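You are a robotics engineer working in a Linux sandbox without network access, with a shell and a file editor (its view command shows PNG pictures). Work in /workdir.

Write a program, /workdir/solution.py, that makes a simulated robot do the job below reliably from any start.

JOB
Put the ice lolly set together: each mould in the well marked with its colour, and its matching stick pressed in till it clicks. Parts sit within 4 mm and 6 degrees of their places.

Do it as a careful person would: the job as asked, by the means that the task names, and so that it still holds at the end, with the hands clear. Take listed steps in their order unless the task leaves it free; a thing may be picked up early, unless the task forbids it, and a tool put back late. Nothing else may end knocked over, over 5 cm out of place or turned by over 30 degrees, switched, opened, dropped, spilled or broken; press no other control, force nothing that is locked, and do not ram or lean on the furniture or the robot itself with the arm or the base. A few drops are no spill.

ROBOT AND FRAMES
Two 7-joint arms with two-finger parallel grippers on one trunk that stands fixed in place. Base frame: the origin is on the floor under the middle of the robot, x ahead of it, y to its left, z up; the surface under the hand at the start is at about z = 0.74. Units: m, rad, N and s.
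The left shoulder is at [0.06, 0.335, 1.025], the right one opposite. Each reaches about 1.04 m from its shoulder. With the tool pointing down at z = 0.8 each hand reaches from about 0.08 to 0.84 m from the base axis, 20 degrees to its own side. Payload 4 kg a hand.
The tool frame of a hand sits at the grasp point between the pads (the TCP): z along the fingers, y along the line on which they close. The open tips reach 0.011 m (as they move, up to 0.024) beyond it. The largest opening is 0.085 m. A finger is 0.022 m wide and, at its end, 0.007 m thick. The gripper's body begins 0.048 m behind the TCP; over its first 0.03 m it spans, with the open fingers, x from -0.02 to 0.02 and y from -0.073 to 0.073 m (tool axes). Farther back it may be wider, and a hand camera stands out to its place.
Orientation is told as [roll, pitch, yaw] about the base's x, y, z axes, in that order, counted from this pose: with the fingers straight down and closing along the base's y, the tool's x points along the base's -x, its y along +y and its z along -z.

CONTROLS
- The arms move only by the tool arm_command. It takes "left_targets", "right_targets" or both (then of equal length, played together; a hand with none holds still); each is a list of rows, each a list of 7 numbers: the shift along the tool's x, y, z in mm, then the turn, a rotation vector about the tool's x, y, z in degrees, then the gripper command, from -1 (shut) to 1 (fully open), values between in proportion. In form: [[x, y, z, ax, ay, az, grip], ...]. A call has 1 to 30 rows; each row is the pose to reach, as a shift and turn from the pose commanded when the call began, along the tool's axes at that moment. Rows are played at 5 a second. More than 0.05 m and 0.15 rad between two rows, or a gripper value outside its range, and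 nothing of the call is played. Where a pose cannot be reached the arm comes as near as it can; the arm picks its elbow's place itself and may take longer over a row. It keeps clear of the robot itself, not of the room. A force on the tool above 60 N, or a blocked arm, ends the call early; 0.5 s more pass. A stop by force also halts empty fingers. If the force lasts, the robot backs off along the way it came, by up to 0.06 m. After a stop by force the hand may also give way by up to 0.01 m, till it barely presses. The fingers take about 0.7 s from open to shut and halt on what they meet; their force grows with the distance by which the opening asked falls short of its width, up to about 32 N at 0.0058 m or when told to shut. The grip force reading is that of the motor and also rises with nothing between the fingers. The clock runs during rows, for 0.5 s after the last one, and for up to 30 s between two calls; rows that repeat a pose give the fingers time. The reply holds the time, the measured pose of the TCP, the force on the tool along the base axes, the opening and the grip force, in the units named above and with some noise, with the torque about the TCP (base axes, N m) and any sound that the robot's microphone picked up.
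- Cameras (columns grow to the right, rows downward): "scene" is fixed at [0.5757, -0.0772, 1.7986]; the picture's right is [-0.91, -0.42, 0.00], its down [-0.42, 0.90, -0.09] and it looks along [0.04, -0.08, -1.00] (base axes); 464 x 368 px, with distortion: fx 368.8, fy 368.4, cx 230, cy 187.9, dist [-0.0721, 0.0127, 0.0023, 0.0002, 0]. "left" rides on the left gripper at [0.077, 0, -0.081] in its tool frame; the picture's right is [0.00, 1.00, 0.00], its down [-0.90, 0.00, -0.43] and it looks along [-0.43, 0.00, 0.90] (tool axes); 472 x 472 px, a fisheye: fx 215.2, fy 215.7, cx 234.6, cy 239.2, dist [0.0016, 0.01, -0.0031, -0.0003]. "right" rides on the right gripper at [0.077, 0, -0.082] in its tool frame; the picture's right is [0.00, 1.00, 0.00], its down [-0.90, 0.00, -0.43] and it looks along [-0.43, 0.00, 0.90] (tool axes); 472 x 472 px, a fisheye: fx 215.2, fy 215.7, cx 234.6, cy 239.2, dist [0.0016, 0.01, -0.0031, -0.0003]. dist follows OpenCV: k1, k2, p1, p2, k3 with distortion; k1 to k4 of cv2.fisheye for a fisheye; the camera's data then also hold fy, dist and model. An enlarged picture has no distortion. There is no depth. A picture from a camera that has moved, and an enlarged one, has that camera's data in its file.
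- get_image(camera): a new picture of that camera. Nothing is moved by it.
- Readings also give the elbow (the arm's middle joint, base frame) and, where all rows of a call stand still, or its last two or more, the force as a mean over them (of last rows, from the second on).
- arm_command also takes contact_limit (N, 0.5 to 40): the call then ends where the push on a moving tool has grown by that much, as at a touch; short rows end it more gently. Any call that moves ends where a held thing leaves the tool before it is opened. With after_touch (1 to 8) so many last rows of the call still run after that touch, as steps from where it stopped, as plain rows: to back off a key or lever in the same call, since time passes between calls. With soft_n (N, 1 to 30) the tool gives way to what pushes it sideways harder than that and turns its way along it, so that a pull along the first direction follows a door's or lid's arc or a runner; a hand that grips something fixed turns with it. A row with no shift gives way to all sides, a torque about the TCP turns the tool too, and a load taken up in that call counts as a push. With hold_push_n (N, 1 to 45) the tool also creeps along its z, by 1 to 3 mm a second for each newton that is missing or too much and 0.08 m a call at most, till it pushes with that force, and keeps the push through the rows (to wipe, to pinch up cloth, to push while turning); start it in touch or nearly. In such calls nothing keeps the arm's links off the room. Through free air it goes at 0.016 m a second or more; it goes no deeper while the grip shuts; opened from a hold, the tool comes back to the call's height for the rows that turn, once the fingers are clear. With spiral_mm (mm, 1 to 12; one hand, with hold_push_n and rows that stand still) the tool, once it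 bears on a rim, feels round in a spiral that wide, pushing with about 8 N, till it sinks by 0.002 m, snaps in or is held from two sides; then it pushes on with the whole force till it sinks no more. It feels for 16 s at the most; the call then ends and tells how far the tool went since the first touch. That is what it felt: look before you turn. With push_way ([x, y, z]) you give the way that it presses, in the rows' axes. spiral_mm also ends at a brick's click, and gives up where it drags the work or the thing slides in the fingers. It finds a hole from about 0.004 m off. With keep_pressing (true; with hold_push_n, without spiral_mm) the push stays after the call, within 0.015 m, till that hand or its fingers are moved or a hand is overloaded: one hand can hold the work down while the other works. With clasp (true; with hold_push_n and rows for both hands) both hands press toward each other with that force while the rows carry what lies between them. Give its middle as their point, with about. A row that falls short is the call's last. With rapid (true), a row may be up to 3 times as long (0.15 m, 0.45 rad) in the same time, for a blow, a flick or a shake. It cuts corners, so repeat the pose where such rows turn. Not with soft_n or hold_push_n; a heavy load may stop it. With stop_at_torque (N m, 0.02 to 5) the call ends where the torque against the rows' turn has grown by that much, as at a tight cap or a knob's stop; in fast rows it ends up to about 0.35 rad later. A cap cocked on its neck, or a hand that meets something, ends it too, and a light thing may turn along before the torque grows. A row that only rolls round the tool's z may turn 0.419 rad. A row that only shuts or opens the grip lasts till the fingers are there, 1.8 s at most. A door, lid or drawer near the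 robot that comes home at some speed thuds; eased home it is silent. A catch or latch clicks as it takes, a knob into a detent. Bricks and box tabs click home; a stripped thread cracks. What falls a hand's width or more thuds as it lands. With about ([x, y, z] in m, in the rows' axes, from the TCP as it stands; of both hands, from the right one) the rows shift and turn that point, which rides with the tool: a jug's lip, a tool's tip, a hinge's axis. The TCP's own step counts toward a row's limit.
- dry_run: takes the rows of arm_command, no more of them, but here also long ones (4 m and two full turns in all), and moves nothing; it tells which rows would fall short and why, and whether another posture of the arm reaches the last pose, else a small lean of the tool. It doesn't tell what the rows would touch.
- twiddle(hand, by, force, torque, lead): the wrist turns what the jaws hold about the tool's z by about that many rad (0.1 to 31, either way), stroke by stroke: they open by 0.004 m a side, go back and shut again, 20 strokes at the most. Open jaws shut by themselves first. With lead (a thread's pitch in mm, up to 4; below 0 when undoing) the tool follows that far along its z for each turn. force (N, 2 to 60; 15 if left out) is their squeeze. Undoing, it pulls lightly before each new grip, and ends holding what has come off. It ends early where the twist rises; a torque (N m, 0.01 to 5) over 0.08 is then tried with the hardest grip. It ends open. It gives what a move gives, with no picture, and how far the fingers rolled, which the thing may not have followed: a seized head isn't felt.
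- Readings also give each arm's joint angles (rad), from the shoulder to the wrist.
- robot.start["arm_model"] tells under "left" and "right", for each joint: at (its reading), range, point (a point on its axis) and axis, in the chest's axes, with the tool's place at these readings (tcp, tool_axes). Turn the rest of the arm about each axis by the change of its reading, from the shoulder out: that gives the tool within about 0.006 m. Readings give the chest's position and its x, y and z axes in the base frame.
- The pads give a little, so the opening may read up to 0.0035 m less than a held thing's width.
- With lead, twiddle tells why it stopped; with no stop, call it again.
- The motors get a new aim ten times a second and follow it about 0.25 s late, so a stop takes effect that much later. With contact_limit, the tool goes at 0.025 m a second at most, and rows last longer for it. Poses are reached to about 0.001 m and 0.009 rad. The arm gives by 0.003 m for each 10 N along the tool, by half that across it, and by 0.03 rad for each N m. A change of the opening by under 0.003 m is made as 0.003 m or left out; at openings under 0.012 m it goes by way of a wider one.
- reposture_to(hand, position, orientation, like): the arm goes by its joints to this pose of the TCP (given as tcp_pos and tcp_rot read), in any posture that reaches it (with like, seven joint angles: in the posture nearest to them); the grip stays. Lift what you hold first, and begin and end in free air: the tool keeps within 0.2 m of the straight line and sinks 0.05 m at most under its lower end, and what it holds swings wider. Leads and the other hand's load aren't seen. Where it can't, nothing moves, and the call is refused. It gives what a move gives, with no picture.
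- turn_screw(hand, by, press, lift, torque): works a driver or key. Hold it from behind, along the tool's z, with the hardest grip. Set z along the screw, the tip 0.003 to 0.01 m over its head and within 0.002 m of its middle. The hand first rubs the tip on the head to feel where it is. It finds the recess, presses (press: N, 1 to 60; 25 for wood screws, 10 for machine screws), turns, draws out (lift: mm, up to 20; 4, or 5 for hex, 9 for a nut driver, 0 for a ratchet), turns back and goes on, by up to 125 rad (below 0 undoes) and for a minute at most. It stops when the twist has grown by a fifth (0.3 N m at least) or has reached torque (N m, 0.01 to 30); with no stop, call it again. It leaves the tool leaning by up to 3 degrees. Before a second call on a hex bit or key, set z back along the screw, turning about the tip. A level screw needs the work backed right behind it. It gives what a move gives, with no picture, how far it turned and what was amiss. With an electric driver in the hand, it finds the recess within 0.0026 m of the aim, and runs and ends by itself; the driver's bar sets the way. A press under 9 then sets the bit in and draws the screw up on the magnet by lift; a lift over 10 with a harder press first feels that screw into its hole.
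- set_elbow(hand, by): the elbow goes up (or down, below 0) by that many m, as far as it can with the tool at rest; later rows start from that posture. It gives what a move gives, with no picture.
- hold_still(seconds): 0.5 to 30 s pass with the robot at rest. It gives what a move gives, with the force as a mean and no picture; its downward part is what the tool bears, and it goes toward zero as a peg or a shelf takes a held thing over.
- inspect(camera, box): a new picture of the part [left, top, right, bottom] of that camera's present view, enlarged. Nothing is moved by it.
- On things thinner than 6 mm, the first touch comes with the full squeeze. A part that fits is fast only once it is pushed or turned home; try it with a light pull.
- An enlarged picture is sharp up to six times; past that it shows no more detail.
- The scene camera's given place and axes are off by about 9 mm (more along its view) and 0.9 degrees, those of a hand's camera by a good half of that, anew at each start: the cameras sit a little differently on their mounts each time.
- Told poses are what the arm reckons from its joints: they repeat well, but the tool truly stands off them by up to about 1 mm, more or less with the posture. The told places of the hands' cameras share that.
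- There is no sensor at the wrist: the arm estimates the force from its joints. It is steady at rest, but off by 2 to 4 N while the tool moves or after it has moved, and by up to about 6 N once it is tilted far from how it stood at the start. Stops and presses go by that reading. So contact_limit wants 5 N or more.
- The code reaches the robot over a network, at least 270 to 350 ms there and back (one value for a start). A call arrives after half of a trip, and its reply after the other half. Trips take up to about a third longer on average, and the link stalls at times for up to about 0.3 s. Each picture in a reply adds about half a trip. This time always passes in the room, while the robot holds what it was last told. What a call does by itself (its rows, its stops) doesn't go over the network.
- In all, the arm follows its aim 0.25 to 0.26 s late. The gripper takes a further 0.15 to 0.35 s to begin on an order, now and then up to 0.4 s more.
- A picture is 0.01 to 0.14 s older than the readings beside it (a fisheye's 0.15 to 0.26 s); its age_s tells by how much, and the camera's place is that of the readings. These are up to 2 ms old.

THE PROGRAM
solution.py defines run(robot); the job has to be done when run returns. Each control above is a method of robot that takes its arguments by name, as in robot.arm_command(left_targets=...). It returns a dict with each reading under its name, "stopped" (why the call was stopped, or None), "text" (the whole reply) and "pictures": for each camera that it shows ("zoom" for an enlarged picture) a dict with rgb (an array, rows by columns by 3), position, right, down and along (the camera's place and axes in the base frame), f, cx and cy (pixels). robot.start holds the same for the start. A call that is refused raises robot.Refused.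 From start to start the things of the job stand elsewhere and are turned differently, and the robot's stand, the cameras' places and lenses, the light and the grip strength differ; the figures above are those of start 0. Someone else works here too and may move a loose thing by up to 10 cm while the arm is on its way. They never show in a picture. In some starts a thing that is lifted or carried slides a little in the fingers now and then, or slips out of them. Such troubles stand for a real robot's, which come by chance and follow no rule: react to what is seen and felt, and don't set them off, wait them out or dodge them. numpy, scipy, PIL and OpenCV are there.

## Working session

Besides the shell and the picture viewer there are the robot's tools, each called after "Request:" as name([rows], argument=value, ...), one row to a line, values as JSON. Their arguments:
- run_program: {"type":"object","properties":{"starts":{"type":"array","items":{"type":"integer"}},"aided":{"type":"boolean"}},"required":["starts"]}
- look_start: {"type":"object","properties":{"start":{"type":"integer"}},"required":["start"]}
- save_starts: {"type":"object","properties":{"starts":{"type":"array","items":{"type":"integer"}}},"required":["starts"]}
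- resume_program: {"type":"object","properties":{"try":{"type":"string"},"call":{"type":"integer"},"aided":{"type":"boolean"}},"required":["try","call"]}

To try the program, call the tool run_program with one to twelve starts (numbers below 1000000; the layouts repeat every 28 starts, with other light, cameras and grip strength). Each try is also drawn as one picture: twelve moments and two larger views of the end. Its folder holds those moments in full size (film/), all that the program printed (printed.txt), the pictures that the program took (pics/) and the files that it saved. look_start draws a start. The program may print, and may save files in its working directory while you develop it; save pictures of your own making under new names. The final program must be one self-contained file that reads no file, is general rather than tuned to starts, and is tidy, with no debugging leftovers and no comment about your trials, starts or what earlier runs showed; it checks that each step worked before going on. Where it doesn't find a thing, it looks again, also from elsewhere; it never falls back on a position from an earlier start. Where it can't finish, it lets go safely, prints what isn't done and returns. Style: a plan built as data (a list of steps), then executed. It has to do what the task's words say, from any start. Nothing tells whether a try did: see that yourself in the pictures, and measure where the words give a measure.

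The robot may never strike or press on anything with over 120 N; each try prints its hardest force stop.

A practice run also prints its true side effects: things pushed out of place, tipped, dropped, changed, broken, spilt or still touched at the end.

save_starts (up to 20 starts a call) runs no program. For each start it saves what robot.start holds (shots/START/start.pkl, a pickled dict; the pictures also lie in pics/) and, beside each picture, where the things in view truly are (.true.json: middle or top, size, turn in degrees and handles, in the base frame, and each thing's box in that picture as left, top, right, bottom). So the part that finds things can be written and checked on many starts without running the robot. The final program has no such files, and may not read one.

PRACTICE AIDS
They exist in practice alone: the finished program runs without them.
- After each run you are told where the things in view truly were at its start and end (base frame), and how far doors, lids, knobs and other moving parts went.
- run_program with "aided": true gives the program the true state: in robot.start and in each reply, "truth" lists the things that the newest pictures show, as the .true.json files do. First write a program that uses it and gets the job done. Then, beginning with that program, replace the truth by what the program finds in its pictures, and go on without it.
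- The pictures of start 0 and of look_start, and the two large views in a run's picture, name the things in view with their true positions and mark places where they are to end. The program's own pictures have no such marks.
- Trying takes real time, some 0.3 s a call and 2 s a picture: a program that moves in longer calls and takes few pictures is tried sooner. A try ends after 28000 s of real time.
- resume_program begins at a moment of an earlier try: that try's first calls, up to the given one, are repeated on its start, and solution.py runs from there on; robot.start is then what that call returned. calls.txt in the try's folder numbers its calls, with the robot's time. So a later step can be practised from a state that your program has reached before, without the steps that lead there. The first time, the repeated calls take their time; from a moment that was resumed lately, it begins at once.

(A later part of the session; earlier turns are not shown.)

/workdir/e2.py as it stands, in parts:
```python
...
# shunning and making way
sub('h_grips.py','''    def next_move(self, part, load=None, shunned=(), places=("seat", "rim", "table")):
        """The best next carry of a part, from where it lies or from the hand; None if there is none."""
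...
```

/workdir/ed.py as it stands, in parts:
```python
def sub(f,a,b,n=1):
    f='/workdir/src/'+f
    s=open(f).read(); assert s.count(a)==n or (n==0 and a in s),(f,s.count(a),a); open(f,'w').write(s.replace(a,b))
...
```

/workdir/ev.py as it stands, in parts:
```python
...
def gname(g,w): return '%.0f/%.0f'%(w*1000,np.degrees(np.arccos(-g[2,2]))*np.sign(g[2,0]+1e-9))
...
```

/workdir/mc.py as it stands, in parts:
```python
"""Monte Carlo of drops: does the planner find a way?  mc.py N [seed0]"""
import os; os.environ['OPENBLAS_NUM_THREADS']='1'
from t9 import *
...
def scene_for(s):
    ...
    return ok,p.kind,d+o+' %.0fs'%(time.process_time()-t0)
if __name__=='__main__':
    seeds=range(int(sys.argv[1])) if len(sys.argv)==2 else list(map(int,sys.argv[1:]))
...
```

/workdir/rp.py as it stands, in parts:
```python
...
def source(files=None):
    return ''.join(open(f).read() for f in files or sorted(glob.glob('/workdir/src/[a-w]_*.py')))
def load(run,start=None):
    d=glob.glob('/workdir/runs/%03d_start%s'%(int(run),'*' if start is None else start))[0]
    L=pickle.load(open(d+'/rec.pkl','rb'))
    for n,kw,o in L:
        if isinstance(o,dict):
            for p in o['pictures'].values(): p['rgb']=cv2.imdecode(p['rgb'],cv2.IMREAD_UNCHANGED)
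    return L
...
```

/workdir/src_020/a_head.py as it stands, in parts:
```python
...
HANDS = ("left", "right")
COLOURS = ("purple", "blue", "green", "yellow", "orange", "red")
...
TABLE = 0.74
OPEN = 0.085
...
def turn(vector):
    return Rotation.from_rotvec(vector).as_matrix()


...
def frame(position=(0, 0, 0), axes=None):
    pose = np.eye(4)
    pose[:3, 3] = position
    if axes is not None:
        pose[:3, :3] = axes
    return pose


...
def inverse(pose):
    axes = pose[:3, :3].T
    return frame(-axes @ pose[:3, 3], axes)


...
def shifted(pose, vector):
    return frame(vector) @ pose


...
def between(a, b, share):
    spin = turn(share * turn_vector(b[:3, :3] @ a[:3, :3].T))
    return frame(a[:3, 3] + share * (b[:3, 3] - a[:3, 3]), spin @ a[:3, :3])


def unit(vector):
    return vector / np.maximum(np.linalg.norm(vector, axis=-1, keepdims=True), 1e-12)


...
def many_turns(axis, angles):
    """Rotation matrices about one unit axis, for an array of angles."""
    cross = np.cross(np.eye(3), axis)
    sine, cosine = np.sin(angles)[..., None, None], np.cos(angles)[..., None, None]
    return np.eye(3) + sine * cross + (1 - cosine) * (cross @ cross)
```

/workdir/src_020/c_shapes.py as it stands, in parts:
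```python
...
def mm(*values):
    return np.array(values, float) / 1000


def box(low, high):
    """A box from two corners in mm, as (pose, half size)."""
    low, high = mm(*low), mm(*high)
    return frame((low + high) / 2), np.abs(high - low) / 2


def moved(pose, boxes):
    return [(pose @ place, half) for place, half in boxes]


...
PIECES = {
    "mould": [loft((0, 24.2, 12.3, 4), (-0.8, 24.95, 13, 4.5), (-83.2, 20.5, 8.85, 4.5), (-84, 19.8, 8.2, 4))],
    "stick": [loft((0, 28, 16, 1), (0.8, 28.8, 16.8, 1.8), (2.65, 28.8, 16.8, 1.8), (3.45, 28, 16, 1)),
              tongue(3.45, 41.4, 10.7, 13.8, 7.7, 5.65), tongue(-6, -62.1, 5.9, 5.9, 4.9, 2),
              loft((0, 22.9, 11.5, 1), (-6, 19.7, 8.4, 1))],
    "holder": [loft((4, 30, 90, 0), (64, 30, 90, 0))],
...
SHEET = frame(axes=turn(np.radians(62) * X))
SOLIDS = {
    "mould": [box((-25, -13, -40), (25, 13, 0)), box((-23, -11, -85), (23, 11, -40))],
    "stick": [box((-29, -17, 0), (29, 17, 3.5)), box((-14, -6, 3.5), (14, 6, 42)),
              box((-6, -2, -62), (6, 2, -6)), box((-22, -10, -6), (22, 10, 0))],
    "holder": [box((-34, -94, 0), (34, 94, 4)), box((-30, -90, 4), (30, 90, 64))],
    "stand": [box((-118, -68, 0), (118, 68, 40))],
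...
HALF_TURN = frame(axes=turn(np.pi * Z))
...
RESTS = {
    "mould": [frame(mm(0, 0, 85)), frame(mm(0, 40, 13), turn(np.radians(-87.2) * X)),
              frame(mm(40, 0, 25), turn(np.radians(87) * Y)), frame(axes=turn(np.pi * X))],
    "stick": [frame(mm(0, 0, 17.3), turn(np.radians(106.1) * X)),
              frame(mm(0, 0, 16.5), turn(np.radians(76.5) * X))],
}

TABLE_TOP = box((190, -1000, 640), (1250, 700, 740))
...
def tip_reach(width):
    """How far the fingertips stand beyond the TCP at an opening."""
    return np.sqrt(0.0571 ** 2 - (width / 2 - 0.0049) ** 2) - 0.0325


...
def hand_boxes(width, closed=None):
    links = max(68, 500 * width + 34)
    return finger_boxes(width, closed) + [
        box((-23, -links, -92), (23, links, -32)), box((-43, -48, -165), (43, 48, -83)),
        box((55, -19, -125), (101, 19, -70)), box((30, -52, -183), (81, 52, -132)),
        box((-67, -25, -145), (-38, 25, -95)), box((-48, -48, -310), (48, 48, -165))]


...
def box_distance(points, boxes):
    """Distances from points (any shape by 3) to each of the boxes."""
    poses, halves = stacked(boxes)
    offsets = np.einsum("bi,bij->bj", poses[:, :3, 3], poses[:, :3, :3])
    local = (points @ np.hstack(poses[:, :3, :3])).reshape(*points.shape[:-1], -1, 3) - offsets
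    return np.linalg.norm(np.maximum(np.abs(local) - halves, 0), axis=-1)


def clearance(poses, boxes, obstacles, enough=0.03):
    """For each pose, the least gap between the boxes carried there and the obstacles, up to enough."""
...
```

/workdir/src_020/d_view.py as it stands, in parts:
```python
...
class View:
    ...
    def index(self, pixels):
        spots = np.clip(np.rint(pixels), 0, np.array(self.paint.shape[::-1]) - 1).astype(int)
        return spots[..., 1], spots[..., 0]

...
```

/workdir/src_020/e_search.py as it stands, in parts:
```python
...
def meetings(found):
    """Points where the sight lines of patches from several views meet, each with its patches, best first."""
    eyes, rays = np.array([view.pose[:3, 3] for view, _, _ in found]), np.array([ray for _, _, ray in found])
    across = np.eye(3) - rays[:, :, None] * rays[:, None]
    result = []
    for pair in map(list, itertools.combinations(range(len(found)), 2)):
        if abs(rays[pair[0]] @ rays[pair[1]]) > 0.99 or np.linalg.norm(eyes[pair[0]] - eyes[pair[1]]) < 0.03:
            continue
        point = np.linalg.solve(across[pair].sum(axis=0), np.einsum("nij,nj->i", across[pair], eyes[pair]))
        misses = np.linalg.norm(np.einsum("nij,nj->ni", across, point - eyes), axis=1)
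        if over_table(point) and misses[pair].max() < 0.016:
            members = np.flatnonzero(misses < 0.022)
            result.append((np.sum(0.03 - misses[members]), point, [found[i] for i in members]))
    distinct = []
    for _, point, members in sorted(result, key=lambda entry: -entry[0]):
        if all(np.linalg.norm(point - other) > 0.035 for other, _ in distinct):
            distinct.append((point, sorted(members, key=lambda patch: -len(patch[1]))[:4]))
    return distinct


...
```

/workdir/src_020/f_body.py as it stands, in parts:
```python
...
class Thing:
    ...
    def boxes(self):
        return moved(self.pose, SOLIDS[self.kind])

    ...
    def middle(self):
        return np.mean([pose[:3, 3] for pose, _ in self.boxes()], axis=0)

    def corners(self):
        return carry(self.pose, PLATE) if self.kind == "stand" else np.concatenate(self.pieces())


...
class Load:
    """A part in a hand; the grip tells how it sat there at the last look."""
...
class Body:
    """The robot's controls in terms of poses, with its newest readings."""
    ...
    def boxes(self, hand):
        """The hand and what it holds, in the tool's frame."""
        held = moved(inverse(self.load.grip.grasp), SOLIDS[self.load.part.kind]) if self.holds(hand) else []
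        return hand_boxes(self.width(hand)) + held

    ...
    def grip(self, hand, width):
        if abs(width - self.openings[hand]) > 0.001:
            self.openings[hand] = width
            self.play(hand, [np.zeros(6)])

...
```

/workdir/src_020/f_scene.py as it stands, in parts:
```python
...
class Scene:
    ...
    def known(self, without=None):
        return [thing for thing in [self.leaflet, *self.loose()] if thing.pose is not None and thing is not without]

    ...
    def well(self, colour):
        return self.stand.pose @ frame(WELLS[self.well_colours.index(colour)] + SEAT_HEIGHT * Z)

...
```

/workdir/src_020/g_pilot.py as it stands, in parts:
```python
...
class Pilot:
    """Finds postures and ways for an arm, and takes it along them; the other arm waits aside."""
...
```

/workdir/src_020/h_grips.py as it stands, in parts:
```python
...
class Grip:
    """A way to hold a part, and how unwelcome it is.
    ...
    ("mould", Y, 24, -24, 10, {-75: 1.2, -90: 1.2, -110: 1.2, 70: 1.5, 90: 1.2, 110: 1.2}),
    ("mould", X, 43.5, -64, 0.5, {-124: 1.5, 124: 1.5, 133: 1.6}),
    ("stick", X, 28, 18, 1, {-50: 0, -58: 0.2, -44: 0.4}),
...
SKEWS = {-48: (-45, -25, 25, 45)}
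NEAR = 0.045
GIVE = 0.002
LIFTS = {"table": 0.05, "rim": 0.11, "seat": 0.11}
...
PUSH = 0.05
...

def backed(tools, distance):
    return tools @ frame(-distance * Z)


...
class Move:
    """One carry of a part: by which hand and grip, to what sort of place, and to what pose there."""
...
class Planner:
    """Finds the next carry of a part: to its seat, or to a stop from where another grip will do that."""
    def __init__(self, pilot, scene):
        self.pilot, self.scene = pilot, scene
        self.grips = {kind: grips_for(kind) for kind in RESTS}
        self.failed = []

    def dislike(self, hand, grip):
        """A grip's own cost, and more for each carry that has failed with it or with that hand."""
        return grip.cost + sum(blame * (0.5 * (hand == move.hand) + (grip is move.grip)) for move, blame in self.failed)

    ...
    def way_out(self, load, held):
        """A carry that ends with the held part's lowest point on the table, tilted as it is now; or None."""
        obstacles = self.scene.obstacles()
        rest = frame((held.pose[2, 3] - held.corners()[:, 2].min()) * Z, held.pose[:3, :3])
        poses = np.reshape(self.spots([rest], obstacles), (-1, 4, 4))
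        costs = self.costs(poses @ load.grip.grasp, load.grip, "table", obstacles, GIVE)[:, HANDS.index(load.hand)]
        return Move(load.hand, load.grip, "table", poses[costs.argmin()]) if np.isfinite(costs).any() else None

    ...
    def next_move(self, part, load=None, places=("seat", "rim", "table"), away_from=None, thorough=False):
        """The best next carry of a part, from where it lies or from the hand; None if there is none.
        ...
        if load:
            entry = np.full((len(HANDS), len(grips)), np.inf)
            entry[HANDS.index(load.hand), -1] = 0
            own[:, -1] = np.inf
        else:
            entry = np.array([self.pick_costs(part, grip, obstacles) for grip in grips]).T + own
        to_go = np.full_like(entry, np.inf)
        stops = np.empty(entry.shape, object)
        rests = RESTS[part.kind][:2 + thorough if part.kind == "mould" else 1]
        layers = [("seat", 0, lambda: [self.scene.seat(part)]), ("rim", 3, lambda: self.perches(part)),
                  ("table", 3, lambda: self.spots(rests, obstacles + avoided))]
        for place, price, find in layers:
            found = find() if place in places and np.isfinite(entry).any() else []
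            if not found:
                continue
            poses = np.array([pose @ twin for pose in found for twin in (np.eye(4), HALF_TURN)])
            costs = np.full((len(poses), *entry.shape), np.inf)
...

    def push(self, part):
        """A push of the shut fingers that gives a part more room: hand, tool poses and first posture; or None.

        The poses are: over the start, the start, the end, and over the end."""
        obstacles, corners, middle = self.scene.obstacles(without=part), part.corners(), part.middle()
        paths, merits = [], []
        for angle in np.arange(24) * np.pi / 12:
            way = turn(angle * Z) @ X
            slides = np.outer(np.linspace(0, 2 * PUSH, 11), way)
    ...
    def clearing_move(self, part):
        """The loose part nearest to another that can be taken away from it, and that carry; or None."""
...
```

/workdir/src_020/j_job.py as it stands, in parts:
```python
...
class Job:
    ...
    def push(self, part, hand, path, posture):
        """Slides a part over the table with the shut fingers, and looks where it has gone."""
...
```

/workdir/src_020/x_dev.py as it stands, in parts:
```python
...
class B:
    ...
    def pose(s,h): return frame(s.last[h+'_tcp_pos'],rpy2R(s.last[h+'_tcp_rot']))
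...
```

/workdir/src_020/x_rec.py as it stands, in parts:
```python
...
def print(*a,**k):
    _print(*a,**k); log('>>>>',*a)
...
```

```bash
cd /workdir && cat > phys.py <<'EOF'
"""dev: crude rigid-body drops (points against boxes) to get plausible landing poses"""
import os; os.environ['OPENBLAS_NUM_THREADS']='1'
from mc import *
def edge_points(boxes,step):
    P=[]
    for lo,hi in boxes:
        lo,hi=np.array(lo,float),np.array(hi,float)
        for a in range(3):
            t=np.linspace(lo[a],hi[a],int((hi[a]-lo[a])/step)+2)
            for u in (lo,hi):
                for v in (lo,hi):
                    p=np.zeros((len(t),3)); p[:,a]=t; p[:,(a+1)%3]=u[(a+1)%3]; p[:,(a+2)%3]=v[(a+2)%3]; P.append(p)
    return np.concatenate(P)
def pts(kind):
    if kind=='mould':
        P=edge_points([((-1,-1,0),(1,1,1))],10)[:0]
        for z in np.linspace(0,1,13):
            a,b=24.5-4.5*z,12.7-4.2*z
            xs=np.linspace(-1,1,7 if z in(0,1) else 3)
            P=np.vstack([P]+[[x*a,s*b,-84.5*z] for x in xs for s in(-1,1)]+([[s*a,0,-84.5*z] for s in (-1,1)]))
        return P/1000,np.array([0,0,-.046])
    P=[[x,y,1.7] for x in np.linspace(-28.8,28.8,8) for y in(-16.8,16.8)]+[[x,y,1.7] for x in(-28.8,28.8) for y in(-8,0,8)]
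    P+=[[s*x,y,z] for s in(-1,1) for y in(-5.3,5.3) for x,z in((11.3,10),(12,18),(13,26),(13.8,34),(11.5,39),(6,41.4))]
    P+=[[x,y,z] for x in(-5.5,5.5) for y in(-1.6,1.6) for z in np.linspace(-12,-60,8)]+[[0,y,-62] for y in(-1.6,1.6)]
    P+=[[x,y,-6] for x in(-20,20) for y in(-8.4,8.4)]
    return np.array(P)/1000,np.array([0,0,.004])
INER={'mould':np.array([720,930,370])*1e-6,'stick':np.array([480,640,220])*1e-6}
def solids(sc,p):
    out=[TABLE_TOP]
    for t in sc.known(without=p):
        if t.kind=='stand':
            out+=moved(t.pose,[box((-118,-68,-9),(118,68,4)),box((-118,-68,0),(-112,68,40)),box((112,-68,0),(118,68,40)),box((-118,-68,33),(118,68,40))])
        elif t.kind=='leaflet': out+=moved(t.pose@SHEET,[box((-230,-10,-40),(230,320,2))])
        elif t.kind=='stick': out+=t.boxes()[:3]
        else: out+=t.boxes()
    return out
def drop(kind,poses,vel,spin,worlds,T=1.6,dt=2.5e-4,K=9):
    loc,com=pts(kind); loc=loc-com; n=len(poses); I=INER[kind]
    R=poses[:,:3,:3].copy(); x=poses[:,:3,3]+R@com; v=vel.copy(); w=spin.copy()
    loc32=loc.astype(np.float32)
    for s in range(int(T/dt)):
        if s%200==0:
            sel=[[W[i] for i in np.argsort(box_distance(x[j],W))[:K]] for j,W in enumerate(worlds)]
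            sel=[S+[S[-1]]*(K-len(S)) for S in sel]
            BP=np.array([[b[0] for b in S] for S in sel]); BH=np.array([[b[1] for b in S] for S in sel])
            BR,BC=BP[...,:3,:3],BP[...,:3,3]
        if s%20==0:
            r=loc@R.transpose(0,2,1); L=((r+x[:,None])[:,None]-BC[:,:,None])@BR
            ii,kk,pp=np.nonzero((np.abs(L)-BH[:,:,None]).max(-1)<0.002+0.0055*(np.linalg.norm(v,axis=1)+0.06*np.linalg.norm(w,axis=1))[:,None,None])
            cR,cC,cH=BR[ii,kk],BC[ii,kk],BH[ii,kk]
        r=np.einsum('nij,nj->ni',R[ii],loc[pp]); L=np.einsum('ni,nij->nj',r+x[ii]-cC,cR); d=np.abs(L)-cH; ax=d.argmax(1); pen=-d.max(1); m=pen>0
        F=np.zeros((n,3)); M=np.zeros((n,3))
        if m.any():
            i,r,ax,pen=ii[m],r[m],ax[m],pen[m]; q=np.arange(len(i)); N=cR[m][q,:,ax]*np.sign(L[m][q,ax])[:,None]
            cnt=np.bincount(i,minlength=n)[i]; u=v[i]+np.cross(w[i],r); un=(u*N).sum(1); ut=u-un[:,None]*N
            fn=np.maximum(0,(1.2e5*pen-260*un))/np.sqrt(cnt); sp=np.linalg.norm(ut,axis=1)+1e-9
            f=fn[:,None]*N-ut/sp[:,None]*np.minimum(0.6*fn,400*sp/cnt)[:,None]
            np.add.at(F,i,f); np.add.at(M,i,np.cross(r,f))
        v+=dt*(F-9.81*Z); wl=np.einsum('nij,ni->nj',R,w); wl+=dt*(np.einsum('nij,ni->nj',R,M)-np.cross(wl,I*wl))/I; wl*=1-dt*1.0
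        w=np.einsum('nij,nj->ni',R,wl); x+=dt*v; R=Rotation.from_rotvec(w*dt).as_matrix()@R
    out=np.tile(np.eye(4),(n,1,1)); out[:,:3,:3]=R; out[:,:3,3]=x-R@com
    return out,np.linalg.norm(v,axis=1)+.05*np.linalg.norm(w,axis=1)
def base(seed):
    rng=np.random.default_rng(seed); s=seed%28; sc=scene_for(s)
    far=sc.stand.pose[0,1]>0
    order=[('mould',c) for c in COLOURS]+[('stick',c) for c in (COLOURS if far else COLOURS[3:]+COLOURS[:3])]
    k=rng.integers(6)+6*(rng.random()<0.7)
    for key in order[:k]: q=sc.parts[key]; q.pose=sc.well(q.colour); q.seated=True
    return rng,s,k,sc,sc.parts[order[k]]
def make(seeds):
    out=[]
    for kind in RESTS:
        C=[]
        for seed in seeds:
            rng,s,k,sc,p=base(seed)
            if p.kind!=kind or p.pose is None: continue
            a=shifted(p.pose,rng.choice([.05,.13,.13,.17])*Z); b=shifted(sc.well(p.colour),.13*Z)
            share=rng.choice([0,rng.random(),rng.random(),1-.3*rng.random()])
            if share: a=shifted(p.pose,.14*Z)
            P=between(a,b,share); P=P@frame(axes=turn(rng.normal(0,.25,3)))
            C.append((seed,share,P,unit((b-a)[:3,3])*0.15*(share>0)+rng.normal(0,.05,3),rng.normal(0,2,3),solids(sc,p)))
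        P,mv=drop(kind,*(np.array([c[i] for c in C]) for i in (2,3,4)),[c[5] for c in C])
        out+=[(c[0],c[1],q,m) for c,q,m in zip(C,P,mv)]
    return out
if __name__=='__main__':
    N=int(sys.argv[1]); D=sum(Pool(2).map(make,np.array_split(np.arange(N),8),1),[])
    pickle.dump(D,open('v/drops.pkl','wb'))
    import collections; H=collections.Counter()
    for seed,share,P,m in D:
        p=base(seed)[-1]; p.pose=P; low=p.corners()[:,2].min()-TABLE
        H[p.kind,'floor' if low<-.05 else 'moving' if m>.03 else 'up' if low>.01 else 'tbl',int(round(np.degrees(np.arccos(P[2,2]))/15)*15),int(round(abs(P[2,0])*2))]+=1
    for k in sorted(H): print(k,H[k])
EOF
time python3 phys.py 1200
```

```text
/workdir/phys.py:91: RuntimeWarning: invalid value encountered in arccos
  H[p.kind,'floor' if low<-.05 else 'moving' if m>.03 else 'up' if low>.01 else 'tbl',int(round(np.degrees(np.arccos(P[2,2]))/15)*15),int(round(abs(P[2,0])*2))]+=1
Traceback (most recent call last):
  File "/workdir/phys.py", line 91, in <module>
    H[p.kind,'floor' if low<-.05 else 'moving' if m>.03 else 'up' if low>.01 else 'tbl',int(round(np.degrees(np.arccos(P[2,2]))/15)*15),int(round(abs(P[2,0])*2))]+=1
                                                                                            ~~~~~^^^^^^^^^^^^^^^^^^^^^^^^^^^^^^^^^^
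ValueError: cannot convert float NaN to integer

real	0m40.843s
user	1m18.347s
sys	0m0.875s
```

```bash
cd /workdir && sed -i 's/np.arccos(P\[2,2\])/np.arccos(np.clip(P[2,2],-1,1))/' phys.py && time python3 phys.py 1200
```

```text
('mould', 'moving', 75, 0) 1
('mould', 'moving', 180, 0) 1
('mould', 'tbl', 0, 0) 12
('mould', 'tbl', 30, 0) 2
('mould', 'tbl', 45, 0) 3
('mould', 'tbl', 45, 1) 1
('mould', 'tbl', 45, 2) 1
('mould', 'tbl', 60, 0) 5
('mould', 'tbl', 60, 1) 3
('mould', 'tbl', 60, 2) 3
('mould', 'tbl', 75, 0) 2
('mould', 'tbl', 75, 2) 1
('mould', 'tbl', 90, 0) 140
('mould', 'tbl', 90, 1) 5
('mould', 'tbl', 90, 2) 72
('mould', 'tbl', 105, 0) 1
('mould', 'tbl', 105, 1) 2
('mould', 'tbl', 120, 0) 9
('mould', 'tbl', 120, 1) 1
('mould', 'tbl', 120, 2) 1
('mould', 'tbl', 135, 0) 1
('mould', 'tbl', 135, 1) 2
('mould', 'tbl', 150, 0) 1
('mould', 'tbl', 180, 0) 1
('mould', 'up', 0, 0) 11
('mould', 'up', 45, 0) 3
('mould', 'up', 45, 1) 1
('mould', 'up', 60, 1) 1
('mould', 'up', 60, 2) 1
('mould', 'up', 75, 0) 1
('mould', 'up', 90, 0) 34
('mould', 'up', 90, 2) 20
('stick', 'floor', 45, 1) 3
('stick', 'floor', 45, 2) 1
('stick', 'floor', 60, 1) 1
('stick', 'floor', 75, 2) 1
('stick', 'floor', 90, 0) 2
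('stick', 'floor', 90, 2) 2
('stick', 'floor', 105, 2) 1
('stick', 'floor', 135, 0) 1
('stick', 'floor', 135, 1) 1
('stick', 'floor', 165, 0) 1
('stick', 'moving', 0, 0) 1
('stick', 'moving', 15, 0) 1
('stick', 'moving', 30, 0) 1
('stick', 'moving', 45, 2) 1
('stick', 'moving', 75, 2) 1
('stick', 'moving', 90, 2) 2
('stick', 'moving', 120, 1) 1
('stick', 'moving', 135, 1) 1
('stick', 'moving', 150, 1) 1
('stick', 'moving', 165, 1) 1
('stick', 'tbl', 0, 0) 3
('stick', 'tbl', 15, 0) 1
('stick', 'tbl', 30, 0) 1
('stick', 'tbl', 30, 1) 1
('stick', 'tbl', 60, 0) 4
('stick', 'tbl', 60, 1) 3
('stick', 'tbl', 60, 2) 2
('stick', 'tbl', 75, 0) 159
('stick', 'tbl', 75, 1) 6
('stick', 'tbl', 75, 2) 64
('stick', 'tbl', 90, 0) 2
('stick', 'tbl', 90, 2) 1
('stick', 'tbl', 105, 0) 355
('stick', 'tbl', 105, 2) 1
('stick', 'tbl', 120, 0) 15
('stick', 'tbl', 120, 1) 2
('stick', 'tbl', 120, 2) 61
('stick', 'tbl', 135, 0) 4
('stick', 'tbl', 135, 1) 2
('stick', 'tbl', 150, 0) 1
('stick', 'up', 0, 0) 8
('stick', 'up', 15, 0) 5
('stick', 'up', 30, 0) 6
('stick', 'up', 30, 1) 7
('stick', 'up', 45, 0) 10
('stick', 'up', 45, 1) 5
('stick', 'up', 45, 2) 1
('stick', 'up', 60, 0) 4
('stick', 'up', 60, 1) 8
('stick', 'up', 60, 2) 2
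('stick', 'up', 75, 0) 4
('stick', 'up', 75, 1) 4
('stick', 'up', 75, 2) 13
('stick', 'up', 90, 0) 7
('stick', 'up', 90, 1) 16
('stick', 'up', 90, 2) 8
('stick', 'up', 105, 0) 6
('stick', 'up', 105, 1) 2
('stick', 'up', 105, 2) 2
('stick', 'up', 120, 0) 2
('stick', 'up', 120, 1) 5
('stick', 'up', 120, 2) 9
('stick', 'up', 135, 0) 1
('stick', 'up', 135, 1) 3
('stick', 'up', 165, 0) 3
('stick', 'up', 180, 0) 3
real	0m42.872s
user	1m21.373s
sys	0m1.366s
```

```bash
cd /workdir && cat > mc2.py <<'EOF'
"""planner coverage on simulated landings: mc2.py [all|fail|seeds..]"""
from phys import *
D={d[0]:d for d in pickle.load(open('v/drops.pkl','rb'))}
def resettle(sc,p,P):
    p.pose=drop(p.kind,shifted(P,.001*Z)[None],np.zeros((1,3)),np.zeros((1,3)),[solids(sc,p)],T=.7)[0][0]
def solve(sc,pl,p):
    o=''
    for i in range(8):
        m=pl.next_move(p)
        if m is None:
            u=pl.push(p)
            if u:
                d=(u[1][2]-u[1][1])[:3,3]; resettle(sc,p,shifted(p.pose,d*(1-0.015/np.linalg.norm(d)))); o+=' PUSH%s'%u[0][0]; continue
            c=pl.clearing_move(p)
            if c is None: return False,o+' NONE'
            c[0].pose=c[1].pose; o+=' (%s)'%c[0]; continue
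        o+=' '+m.hand[0].upper()+gname(m.grip)+{'seat':'','rim':'^','table':'_'}[m.place]; p.pose=m.pose
        if m.place=='seat': return True,o
        if m.place=='table' and not any(abs(abs(r[2,:3])-abs(p.pose[2,:3])).max()<.02 for r in RESTS[p.kind]): resettle(sc,p,m.pose); o+='~'
    return False,o+' LOOP'
def setup(seed):
    _,share,P,mv=D[seed]; rng,s,k,sc,p=base(seed); p.pose=P
    return s,k,sc,Planner(Pilot(Body(R(s)),sc),sc),p
def usable(seed):
    _,share,P,mv=D[seed]; rng,s,k,sc,p=base(seed); p.pose=P; low=p.corners()[:,2].min()-TABLE
    near=min(box_distance(p.corners(),t.boxes()).min() for t in sc.known(without=p))
    if low<-.05 or mv>.03 or (low>.01 and P[2,2]>.95): return None
    return 'up' if low>.01 else 'near' if near<.05 else 'side' if abs(P[2,0])>.5 else 'free'
def one(seed):
    s,k,sc,pl,p=setup(seed); t0=time.process_time()
    near=min((box_distance(p.corners(),t.boxes()).min(),t.kind) for t in sc.known(without=p))
    d='%d L%d k%d %s %s xyz %s up %s near %.0f %s:'%(seed,s,k,p.kind,usable(seed),p.middle().round(2),p.pose[2,:3].round(1),near[0]*1000,near[1])
    ok,o=solve(sc,pl,p)
    return seed,ok,p.kind,usable(seed),d+o+' %.0fs'%(time.process_time()-t0)
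if __name__=='__main__':
    import collections
    a=sys.argv[1]
    old=pickle.load(open('v/mc2.pkl','rb')) if os.path.exists('v/mc2.pkl') else {}
    if a=='all': seeds=[s for s in D if usable(s) in('up','near','side') or usable(s)=='free' and s%8==0]
    elif a=='fail': seeds=[s for s,r in old.items() if not r[1]]
    else: seeds=list(map(int,sys.argv[1:]))
    Rs=Pool(2).map(one,seeds,1); old.update({r[0]:r for r in Rs}); pickle.dump(old,open('v/mc2.pkl','wb'))
    H=collections.Counter((r[2],r[3],r[1]) for r in old.values())
    for k in sorted({k[:2] for k in H}): print(k,H[(*k,True)],'ok',H[(*k,False)],'failed')
    for r in Rs:
        if not r[1] or a not in('all','fail'): print(r[4])
EOF
rm -f v/mc2.pkl; time timeout 570 python3 mc2.py all | cut -c1-170
```

```text
real	9m30.015s
user	0m3.417s
sys	0m0.159s
```

```bash
cd /workdir && pkill -f mc2.py; time python3 mc2.py all > v/mc2_base.txt; cut -c1-170 v/mc2_base.txt
```

```text
Still running in the background as job /tmp/bash_jobs.1000/106c88210518 (pid 8509).
```

```bash
cd /workdir; cut -c1-150 v/mc2_base.txt | head -90
```

```text
('mould', 'free') 1 ok 0 failed
('mould', 'near') 203 ok 15 failed
('mould', 'side') 22 ok 1 failed
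('mould', 'up') 54 ok 7 failed
('stick', 'free') 33 ok 0 failed
('stick', 'near') 323 ok 37 failed
('stick', 'side') 50 ok 10 failed
('stick', 'up') 72 ok 62 failed
58 L2 k3 mould near xyz [ 0.79 -0.07  0.75] up [0. 1. 0.] near 16 stand: (orange mould) NONE 2s
61 L5 k2 mould near xyz [ 0.7  -0.09  0.77] up [ 0.4  0.9 -0.4] near 2 mould: NONE 0s
3 L3 k10 stick up xyz [ 0.75 -0.35  0.83] up [-0.4  0.7  0.6] near 0 mould: NONE 0s
4 L4 k10 stick up xyz [ 0.75 -0.17  0.81] up [-0.8 -0.4 -0.5] near 0 mould: NONE 0s
16 L16 k9 stick near xyz [ 0.41 -0.08  0.77] up [ 0.9 -0.  -0.4] near 0 stand: NONE 0s
37 L9 k6 stick near xyz [ 0.7  -0.38  0.77] up [ 0.9 -0.  -0.4] near 39 stand: PUSHr PUSHr PUSHr PUSHr NONE 24s
42 L14 k6 stick near xyz [0.63 0.03 0.77] up [-0.9  0.  -0.4] near 47 stand: PUSHr (orange stick) NONE 22s
45 L17 k11 stick up xyz [ 0.53 -0.08  0.84] up [-0.6  0.8  0.1] near 0 stick: NONE 0s
51 L23 k8 stick near xyz [ 0.65 -0.21  0.77] up [ 0.9 -0.  -0.4] near 2 mould: PUSHr PUSHr PUSHr PUSHr PUSHr PUSHr (purple stick) NONE 6s
81 L25 k6 stick up xyz [ 0.66 -0.13  0.81] up [ 0.9 -0.1  0.4] near 0 mould: (red stick) NONE 3s
100 L16 k10 stick near xyz [ 0.5  -0.07  0.77] up [-0.9 -0.  -0.4] near 20 stand: PUSHr PUSHr NONE 2s
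108 L24 k6 stick up xyz [ 0.65 -0.15  0.81] up [-0.9  0.  -0.4] near 0 mould: NONE 0s
121 L9 k7 stick up xyz [ 0.59 -0.28  0.81] up [ 0.8 -0.   0.6] near 0 mould: NONE 0s
144 L4 k7 stick near xyz [ 0.75 -0.25  0.76] up [ 0.  -1.  -0.2] near 0 stand: NONE 0s
161 L21 k5 mould near xyz [ 0.69 -0.02  0.75] up [-0. -1.  0.] near 1 stick: PUSHl PUSHl (purple stick) NONE 4s
198 L2 k2 mould near xyz [0.7  0.13 0.76] up [-1.   0.   0.1] near 12 stand: (orange stick) NONE 2s
217 L21 k4 mould near xyz [ 0.72 -0.26  0.75] up [0. 1. 0.] near 8 stand: NONE 0s
275 L23 k1 mould side xyz [0.86 0.11 0.76] up [-1.   0.   0.1] near 54 leaflet: (red mould) NONE 2s
175 L7 k10 stick near xyz [0.78 0.26 0.77] up [-0.   0.8 -0.6] near 0 holder: NONE 0s
182 L14 k10 stick near xyz [ 0.81 -0.22  0.77] up [-0.9  0.   0.4] near 25 leaflet: NONE 0s
189 L21 k8 stick up xyz [ 0.59 -0.2   0.81] up [ 0.8  0.1 -0.6] near 0 mould: NONE 0s
190 L22 k7 stick near xyz [ 0.71 -0.16  0.77] up [ 0.9  0.  -0.4] near 7 stand: NONE 0s
202 L6 k7 stick up xyz [ 0.69 -0.07  0.79] up [ 1.   0.2 -0.1] near 0 stand: NONE 0s
208 L12 k11 stick up xyz [ 0.63 -0.21  0.85] up [ 0.2  1.  -0.2] near 0 mould: NONE 0s
220 L24 k10 stick up xyz [ 0.62 -0.05  0.81] up [-0.9  0.1  0.4] near 0 stand: NONE 0s
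223 L27 k8 stick up xyz [ 0.62 -0.06  0.83] up [-0.4  0.9 -0.1] near 0 mould: NONE 0s
266 L14 k8 stick near xyz [0.72 0.04 0.76] up [-0.  -1.   0.2] near 0 stick: PUSHl (orange stick) NONE 3s
278 L26 k9 stick near xyz [ 0.79 -0.03  0.77] up [ 0.9  0.  -0.4] near 6 stand: NONE 0s
284 L4 k7 stick up xyz [ 0.67 -0.17  0.81] up [-0.6 -0.6 -0.5] near 0 stand: NONE 0s
288 L8 k7 stick up xyz [ 0.54 -0.12  0.84] up [-0.5  0.9  0.1] near 0 mould: NONE 0s
290 L10 k7 stick up xyz [ 0.58 -0.22  0.81] up [0.9 0.  0.4] near 0 stand: NONE 0s
295 L15 k7 stick near xyz [ 0.87 -0.05  0.76] up [-0.   0.9 -0.5] near 0 leaflet: NONE 0s
304 L24 k4 mould up xyz [ 0.61 -0.12  0.8 ] up [-1.   0.   0.1] near 0 stand: NONE 0s
319 L11 k5 mould near xyz [ 0.71 -0.03  0.75] up [0. 1. 0.] near 9 stand: NONE 0s
323 L15 k4 mould near xyz [ 0.87 -0.02  0.77] up [-0.1  0.8 -0.5] near 0 leaflet: NONE 0s
419 L27 k4 mould up xyz [ 0.66 -0.08  0.8 ] up [ 0.  -0.9  0.3] near 0 mould: NONE 0s
301 L21 k7 stick side xyz [0.62 0.15 0.77] up [-0.9  0.  -0.4] near 81 stick: (purple stick) NONE 3s
307 L27 k11 stick side xyz [ 0.85 -0.7   0.77] up [-0.9 -0.   0.4] near 257 holder: PUSHr PUSHr PUSHr PUSHr PUSHr PUSHr PUSHr PUSHr LOOP 11s
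331 L23 k6 stick near xyz [ 0.42 -0.08  0.77] up [-0.9  0.  -0.4] near 26 stand: PUSHl PUSHr (orange stick) (purple stick) NONE 23s
337 L1 k7 stick up xyz [ 0.55 -0.12  0.81] up [ 0.8  0.  -0.6] near 0 mould: NONE 0s
347 L11 k10 stick side xyz [ 0.98 -0.89  0.77] up [ 0.9 -0.  -0.4] near 433 holder: NONE 0s
357 L21 k9 stick near xyz [ 0.79 -0.08  0.77] up [0.9 0.  0.5] near 0 stand: NONE 0s
358 L22 k10 stick up xyz [ 0.59 -0.15  0.83] up [0.3 0.9 0.4] near 0 mould: NONE 0s
359 L23 k8 stick near xyz [ 0.68 -0.35  0.77] up [ 0.9 -0.  -0.4] near 42 stand: PUSHr PUSHr (blue stick) NONE 3s
366 L2 k6 stick near xyz [0.65 0.12 0.77] up [-0.9  0.  -0.4] near 6 stand: (orange stick) NONE 2s
368 L4 k11 stick up xyz [ 0.76 -0.18  0.85] up [-0.9 -0.3  0.3] near 0 mould: NONE 0s
380 L16 k9 stick up xyz [ 0.44 -0.18  0.84] up [ 0.3 -1.   0.1] near 0 stick: NONE 0s
393 L1 k10 stick up xyz [ 0.55 -0.14  0.81] up [ 1.   0.3 -0. ] near 0 mould: NONE 0s
394 L2 k7 stick up xyz [0.72 0.03 0.81] up [ 0.5 -0.1  0.8] near 0 mould: NONE 0s
429 L9 k6 stick side xyz [ 0.73 -0.12  0.77] up [ 0.9  0.  -0.4] near 95 leaflet: PUSHr PUSHr PUSHr PUSHl PUSHl NONE 3s
441 L21 k9 stick up xyz [ 0.71 -0.14  0.84] up [0.4 0.9 0.1] near 0 mould: NONE 0s
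445 L25 k7 stick near xyz [ 0.6  -0.15  0.78] up [ 0.5 -0.1  0.8] near 0 stand: (red stick) NONE 4s
469 L21 k0 mould near xyz [ 0.72 -0.03  0.75] up [0. 1. 0.] near 2 mould: (red mould) (purple stick) NONE 3s
537 L5 k1 mould near xyz [ 0.7  -0.15  0.77] up [ 0.2 -0.9 -0.4] near 0 stand: (yellow mould) NONE 2s
463 L15 k10 stick near xyz [ 0.64 -0.01  0.77] up [ 0.9  0.  -0.4] near 46 stand: NONE 6s
471 L23 k7 stick up xyz [ 0.47 -0.2   0.81] up [-0.9 -0.   0.4] near 0 mould: NONE 0s
472 L24 k7 stick near xyz [ 0.72 -0.6   0.77] up [-0.6 -0.7 -0.5] near 0 holder: NONE 0s
490 L14 k9 stick up xyz [ 0.68 -0.22  0.81] up [ 0.9 -0.  -0.5] near 0 mould: NONE 0s
496 L20 k7 stick up xyz [ 0.6  -0.23  0.81] up [-0.9 -0.   0.4] near 0 mould: NONE 0s
540 L8 k7 stick near xyz [ 0.66 -0.06  0.77] up [ 0.9 -0.  -0.4] near 3 mould: NONE 0s
562 L2 k7 stick up xyz [0.63 0.   0.8 ] up [ 0.  -1.  -0.3] near 0 mould: NONE 0s
569 L9 k7 stick up xyz [ 0.59 -0.28  0.81] up [0.9 0.  0.4] near 0 stand: NONE 0s
572 L12 k9 stick side xyz [ 0.45 -0.32  0.77] up [-0.9 -0.  -0.4] near 81 stand: NONE 6s
575 L15 k11 stick side xyz [ 0.74 -0.4   0.77] up [ 0.9  0.  -0.4] near 157 leaflet: PUSHr PUSHr PUSHr PUSHr PUSHr NONE 15s
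582 L22 k10 stick up xyz [ 0.6  -0.21  0.84] up [ 0.8 -0.6  0.2] near 0 stick: NONE 0s
586 L26 k10 stick up xyz [ 0.7  -0.09  0.83] up [ 0.1 -1.   0.1] near 0 mould: NONE 0s
626 L10 k4 mould up xyz [ 0.57 -0.25  0.8 ] up [-1.   0.   0.1] near 0 stand: (green stick) (red stick) NONE 3s
667 L23 k3 mould up xyz [ 0.46 -0.19  0.8 ] up [-1.  -0.   0.1] near 0 stand: NONE 0s
674 L2 k4 mould up xyz [ 0.7 -0.   0.8] up [-1.  -0.   0.1] near 0 stand: NONE 0s
675 L3 k3 mould near xyz [ 0.82 -0.23  0.75] up [ 0. -1.  0.] near 16 stand: NONE 0s
690 L18 k4 mould near xyz [ 0.68 -0.32  0.75] up [0. 1. 0.] near 0 stand: NONE 0s
731 L3 k3 mould near xyz [ 0.87 -0.34  0.77] up [-0.4 -0.9 -0.3] near 0 leaflet: NONE 0s
734 L6 k1 mould near xyz [0.73 0.03 0.76] up [-1.  -0.   0.1] near 15 stand: (red mould) NONE 2s
620 L4 k11 stick near xyz [ 0.81 -0.31  0.77] up [ 0.9 -0.  -0.4] near 42 leaflet: PUSHr NONE 1s
625 L9 k8 stick near xyz [ 0.71 -0.62  0.77] up [ 0.9  0.  -0.4] near 9 holder: NONE 0s
635 L19 k10 stick up xyz [ 0.45 -0.07  0.84] up [ 0.8 -0.6  0.1] near 0 mould: NONE 0s
637 L21 k6 stick near xyz [ 0.84 -0.16  0.77] up [-0.9 -0.  -0.4] near 0 leaflet: NONE 0s
643 L27 k9 stick up xyz [ 0.71 -0.07  0.84] up [ 0.5 -0.9  0.1] near 0 stick: NONE 0s
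655 L11 k7 stick side xyz [0.71 0.17 0.77] up [-0.9 -0.  -0.4] near 80 stand: PUSHl PUSHl PUSHl PUSHl NONE 2s
662 L18 k8 stick up xyz [ 0.57 -0.28  0.82] up [-0.1 -0.9  0.4] near 0 mould: NONE 0s
692 L20 k9 stick up xyz [ 0.6  -0.23  0.81] up [0.9 0.1 0.4] near 0 stand: NONE 0s
695 L23 k6 stick up xyz [ 0.46 -0.22  0.8 ] up [-0.  -1.   0.2] near 0 mould: (blue stick) NONE 2s
```

```bash
cd /workdir && cat > t19.py <<'EOF'
from rp import *
exec(source())
P=np.concatenate(PIECES['stick'])
for lo,hi in((60,80),(105,125)):
    a=np.radians(np.arange(lo,hi,.1)); com=np.array([0,0,.004])
    h=[-((P-com)@turn(t*Y).T)[:,2].min() for t in a]; t=a[np.argmin(h)]
    print(np.degrees(t),-(P@turn(t*Y).T)[:,2].min())
EOF
python3 t19.py
cat > e3.py <<'EOF'
from ed import *
sub('c_shapes.py','''    "stick": [frame(mm(0, 0, 17.3), turn(np.radians(106.1) * X)),
              frame(mm(0, 0, 16.5), turn(np.radians(76.5) * X))],
''','''    "stick": [frame(mm(0, 0, 17.3), turn(np.radians(106.1) * X)), frame(mm(0, 0, 27.3), turn(np.radians(115) * Y)),
              frame(mm(0, 0, 16.5), turn(np.radians(76.5) * X)), frame(mm(0, 0, 26.6), turn(np.radians(69) * Y))],
''')
sub('h_grips.py','''    ("mould", X, 43.5, -64,''','''    ("mould", X, 49.5, -8, 0, {-12: 2.2, 0: 2.3, 12: 2.5}),
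    ("mould", Y, 25.6, -8, 0, {-12: 2.2, 0: 2.3, 12: 2.5}),
    ("mould", X, 43.5, -64,''')
sub('h_grips.py','''NEAR = 0.045
''','''# Where else the fingers can get hold of a part: closing axis, width, a point, and fingertips past it (all mm).
PINCHES = {
    "mould": [(Y, 25.2 + 0.09 * z, (x, 0, z), -3) for x in (-12, 0, 12) for z in (-12, -42, -72)]
             + [(X, 50 + 0.09 * z, (0, 0, z), -2) for z in (-12, -42, -72)],
    "stick": [(Y, 12, (0, 0, 27), 0), (Y, 12, (0, 0, 30), -5), (X, 28, (0, 0, 31), 1), (X, 57.6, (0, 0, 2), 4),
              *((X, 12, (0, 0, z), 4) for z in (-24, -40, -56)), *((Y, 4, (0, 0, z), 3) for z in (-24, -40, -56)),
              *((Y, 33.6, (x, 0, 2), 3) for x in (-22, 0, 22))],
}
NEAR = 0.045
''')
sub('h_grips.py','''def backed(tools''','''def pinches_for(kind):
    """Makeshift grips from all round a part, square to it or rolled, in groups that have one opening."""
    groups = []
    for (closing, width, point, past), roll in itertools.product(PINCHES[kind], (0, 0.3, 0.55)):
        width, opening = width / 1000, min((width + 11 + 25 * roll) / 1000, OPEN)
        back = frame((past / 1000 - tip_reach(width)) * Z)
        axes = np.c_[np.roll(closing, 2), closing, np.roll(closing, 1)] * (1, 1, 1)
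        sites = [frame(mm(*point), spin @ axes) @ twin
                 for spin in many_turns(closing, np.arange(20) * np.pi / 10) for twin in (np.eye(4), HALF_TURN)]
        grips = [Grip(site @ back, site @ frame(axes=turn(angle * X)) @ back, width, opening, 3 + 3 * roll)
                 for site in sites for angle in sorted({-roll, roll})]
        shut = clearance(np.array([grip.grasp for grip in grips]), hand_boxes(width + 0.007), SOLIDS[kind])
        ways = np.array([[backed(grip.aim, distance) for distance in (0, 0.02, NEAR)] for grip in grips])
        coming = clearance(ways, hand_boxes(opening), SOLIDS[kind]).min(axis=1)
        groups.append([grip for grip, room in zip(grips, np.minimum(shut, coming)) if room > 0.001])
    return [group for group in groups if group]


def backed(tools''')
sub('h_grips.py',' * (1, 1, 1)','')
sub('h_grips.py','''        self.failed = []
''','''        self.pinches = {kind: pinches_for(kind) for kind in RESTS}
        self.failed = []
''')
sub('h_grips.py','[:2 + thorough if part.kind == "mould" else 1]','[:1 + (part.kind == "mould") + thorough]')
sub('h_grips.py','''    def push(self, part):''','''    def pinch(self, part):
        """Any way to take up a part that lies awkwardly, wherever it may go from there; or None."""
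        obstacles = self.scene.obstacles(without=part)
        best, found = np.inf, None
        for grips in self.pinches[part.kind]:
            costs = self.costs(part.pose @ np.array([grip.aim for grip in grips]), grips[0], "table", obstacles)
            costs += [[self.dislike(hand, grip) for hand in HANDS] for grip in grips]
            if costs.min() < best:
                row, column = np.unravel_index(costs.argmin(), costs.shape)
                best, found = costs.min(), Move(HANDS[column], grips[row], "table", part.pose)
        return found

    def push(self, part):''')
EOF
python3 e3.py && python3 - <<'EOF'
from rp import *
import time
exec(source())
for c in (X,Y): 
    a=np.c_[np.roll(c,2),c,np.roll(c,1)]; print(np.linalg.det(a))
for k in RESTS:
    t=time.time(); g=pinches_for(k); print(k,[len(x) for x in g],time.time()-t)
EOF
```

```text
68.80000000000013 0.026561625818941094
114.59999999999947 0.02728914404004573
1.0
1.0
mould [30, 40, 36, 40, 16, 16, 28, 36, 36, 30, 28, 20, 40, 26, 20, 12, 30, 40, 36, 40, 16, 16, 28, 36, 36, 34, 60, 60, 40, 40, 40, 30, 60, 60] 0.1934211254119873
stick [22, 44, 44, 26, 52, 52, 30, 60, 60, 34, 68, 68, 26, 40, 24, 30, 60, 60, 30, 60, 60, 22, 32, 24, 26, 52, 44, 30, 60, 60, 28, 44, 40, 34, 68, 44, 28, 44, 40] 0.3093228340148926
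```

```bash
cd /workdir && grep -c "def pinch" src/h_grips.py && cat > e4.py <<'EOF'
from ed import *
sub('c_shapes.py','frame(mm(0, 0, 27.3), turn(np.radians(115) * Y)),\n','frame(mm(0, 0, 27.3), turn(np.radians(114.6) * Y)),\n')
sub('c_shapes.py','np.radians(69) * Y','np.radians(68.8) * Y')
s=open('/workdir/mc2.py').read()
a=s.index('def solve'); b=s.index('def setup')
s=s[:a]+'''def solve(sc,pl,p):
    o=''
    for i in range(8):
        m=pl.next_move(p)
        if m is None:
            m=pl.pinch(p)
            if m:
                o+=' PINCH'+m.hand[0]+gname(m.grip); load=Load(m.hand,p,m.grip)
                held=Thing(p.kind,p.colour,p.pose@m.grip.aim@inverse(m.grip.grasp)); p.pose=None
                m=pl.next_move(p,load) or pl.way_out(load,held)
                if m is None: return False,o+' STUCK'
        if m is None:
            u=pl.push(p)
            if u:
                d=(u[1][2]-u[1][1])[:3,3]; resettle(sc,p,shifted(p.pose,d*(1-0.015/np.linalg.norm(d)))); o+=' PUSH%s'%u[0][0]; continue
            c=pl.clearing_move(p)
            if c is None: return False,o+' NONE'
            c[0].pose=c[1].pose; o+=' (%s)'%c[0]; continue
        o+=' '+m.hand[0].upper()+gname(m.grip)+{'seat':'','rim':'^','table':'_'}[m.place]; p.pose=m.pose
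        if m.place=='seat': return True,o
        if m.place=='table' and not any(abs(abs(r[2,:3])-abs(p.pose[2,:3])).max()<.02 for r in RESTS[p.kind]): resettle(sc,p,m.pose); o+='~'
    return False,o+' LOOP'
'''+s[b:]
open('/workdir/mc2.py','w').write(s)
EOF
python3 e4.py; cp v/mc2.pkl v/mc2_base.pkl; (time python3 mc2.py fail) > v/mc2_1.txt 2>&1; cut -c1-170 v/mc2_1.txt
```

```text
2
('mould', 'free') 1 ok 0 failed
('mould', 'near') 212 ok 6 failed
('mould', 'side') 23 ok 0 failed
('mould', 'up') 60 ok 1 failed
('stick', 'free') 33 ok 0 failed
('stick', 'near') 355 ok 5 failed
('stick', 'side') 59 ok 1 failed
('stick', 'up') 111 ok 23 failed
58 L2 k3 mould near xyz [ 0.79 -0.07  0.75] up [0. 1. 0.] near 16 stand: (orange mould) NONE 2s
4 L4 k10 stick up xyz [ 0.75 -0.17  0.81] up [-0.8 -0.4 -0.5] near 0 mould: NONE 0s
81 L25 k6 stick up xyz [ 0.66 -0.13  0.81] up [ 0.9 -0.1  0.4] near 0 mould: (red stick) NONE 3s
144 L4 k7 stick near xyz [ 0.75 -0.25  0.76] up [ 0.  -1.  -0.2] near 0 stand: NONE 1s
175 L7 k10 stick near xyz [0.78 0.26 0.77] up [-0.   0.8 -0.6] near 0 holder: NONE 0s
202 L6 k7 stick up xyz [ 0.69 -0.07  0.79] up [ 1.   0.2 -0.1] near 0 stand: NONE 1s
284 L4 k7 stick up xyz [ 0.67 -0.17  0.81] up [-0.6 -0.6 -0.5] near 0 stand: NONE 0s
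295 L15 k7 stick near xyz [ 0.87 -0.05  0.76] up [-0.   0.9 -0.5] near 0 leaflet: NONE 0s
304 L24 k4 mould up xyz [ 0.61 -0.12  0.8 ] up [-1.   0.   0.1] near 0 stand: NONE 0s
319 L11 k5 mould near xyz [ 0.71 -0.03  0.75] up [0. 1. 0.] near 9 stand: NONE 0s
323 L15 k4 mould near xyz [ 0.87 -0.02  0.77] up [-0.1  0.8 -0.5] near 0 leaflet: NONE 0s
347 L11 k10 stick side xyz [ 0.98 -0.89  0.77] up [ 0.9 -0.  -0.4] near 433 holder: NONE 1s
368 L4 k11 stick up xyz [ 0.76 -0.18  0.85] up [-0.9 -0.3  0.3] near 0 mould: PINCHr28/0 STUCK 9s
393 L1 k10 stick up xyz [ 0.55 -0.14  0.81] up [ 1.   0.3 -0. ] near 0 mould: NONE 1s
469 L21 k0 mould near xyz [ 0.72 -0.03  0.75] up [0. 1. 0.] near 2 mould: (red mould) (purple stick) NONE 4s
471 L23 k7 stick up xyz [ 0.47 -0.2   0.81] up [-0.9 -0.   0.4] near 0 mould: NONE 1s
496 L20 k7 stick up xyz [ 0.6  -0.23  0.81] up [-0.9 -0.   0.4] near 0 mould: NONE 0s
562 L2 k7 stick up xyz [0.63 0.   0.8 ] up [ 0.  -1.  -0.3] near 0 mould: NONE 1s
586 L26 k10 stick up xyz [ 0.7  -0.09  0.83] up [ 0.1 -1.   0.1] near 0 mould: NONE 1s
675 L3 k3 mould near xyz [ 0.82 -0.23  0.75] up [ 0. -1.  0.] near 16 stand: NONE 0s
643 L27 k9 stick up xyz [ 0.71 -0.07  0.84] up [ 0.5 -0.9  0.1] near 0 stick: NONE 1s
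662 L18 k8 stick up xyz [ 0.57 -0.28  0.82] up [-0.1 -0.9  0.4] near 0 mould: NONE 1s
695 L23 k6 stick up xyz [ 0.46 -0.22  0.8 ] up [-0.  -1.   0.2] near 0 mould: (blue stick) NONE 4s
696 L24 k8 stick near xyz [0.84 0.01 0.76] up [ 0.  -1.  -0.3] near 0 leaflet: NONE 1s
707 L7 k7 stick up xyz [ 0.6  -0.18  0.8 ] up [-0.  -1.  -0.3] near 0 mould: NONE 1s
737 L9 k7 stick up xyz [ 0.57 -0.29  0.81] up [ 1.  -0.  -0.1] near 0 mould: NONE 0s
779 L23 k10 stick near xyz [ 0.48 -0.22  0.8 ] up [0. 0. 1.] near 0 stand: NONE 2s
792 L8 k10 stick up xyz [ 0.56 -0.06  0.81] up [ 0.9 -0.   0.5] near 0 stand: NONE 1s
827 L15 k6 stick up xyz [0.78 0.01 0.81] up [ 0.9 -0.   0.4] near 0 mould: NONE 0s
1012 L4 k4 mould near xyz [ 0.77 -0.06  0.75] up [-0.  1.  0.] near 7 stand: NONE 0s
966 L14 k10 stick up xyz [ 0.66 -0.15  0.81] up [ 0.9  0.4 -0.1] near 0 mould: NONE 1s
989 L9 k10 stick up xyz [ 0.57 -0.27  0.81] up [-0.8  0.   0.6] near 0 stand: NONE 1s
1050 L14 k8 stick up xyz [ 0.67 -0.14  0.81] up [0.7 0.6 0.4] near 0 mould: NONE 1s
1060 L24 k6 stick up xyz [ 0.61 -0.11  0.81] up [0.9 0.  0.4] near 0 stand: NONE 0s
1064 L0 k10 stick up xyz [ 0.49 -0.17  0.81] up [ 0.9  0.  -0.4] near 0 stand: NONE 1s
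1104 L12 k11 stick up xyz [ 0.64 -0.24  0.82] up [-0.6 -0.6 -0.5] near 0 mould: NONE 0s

real	5m50.782s
user	11m23.150s
sys	0m7.366s
```

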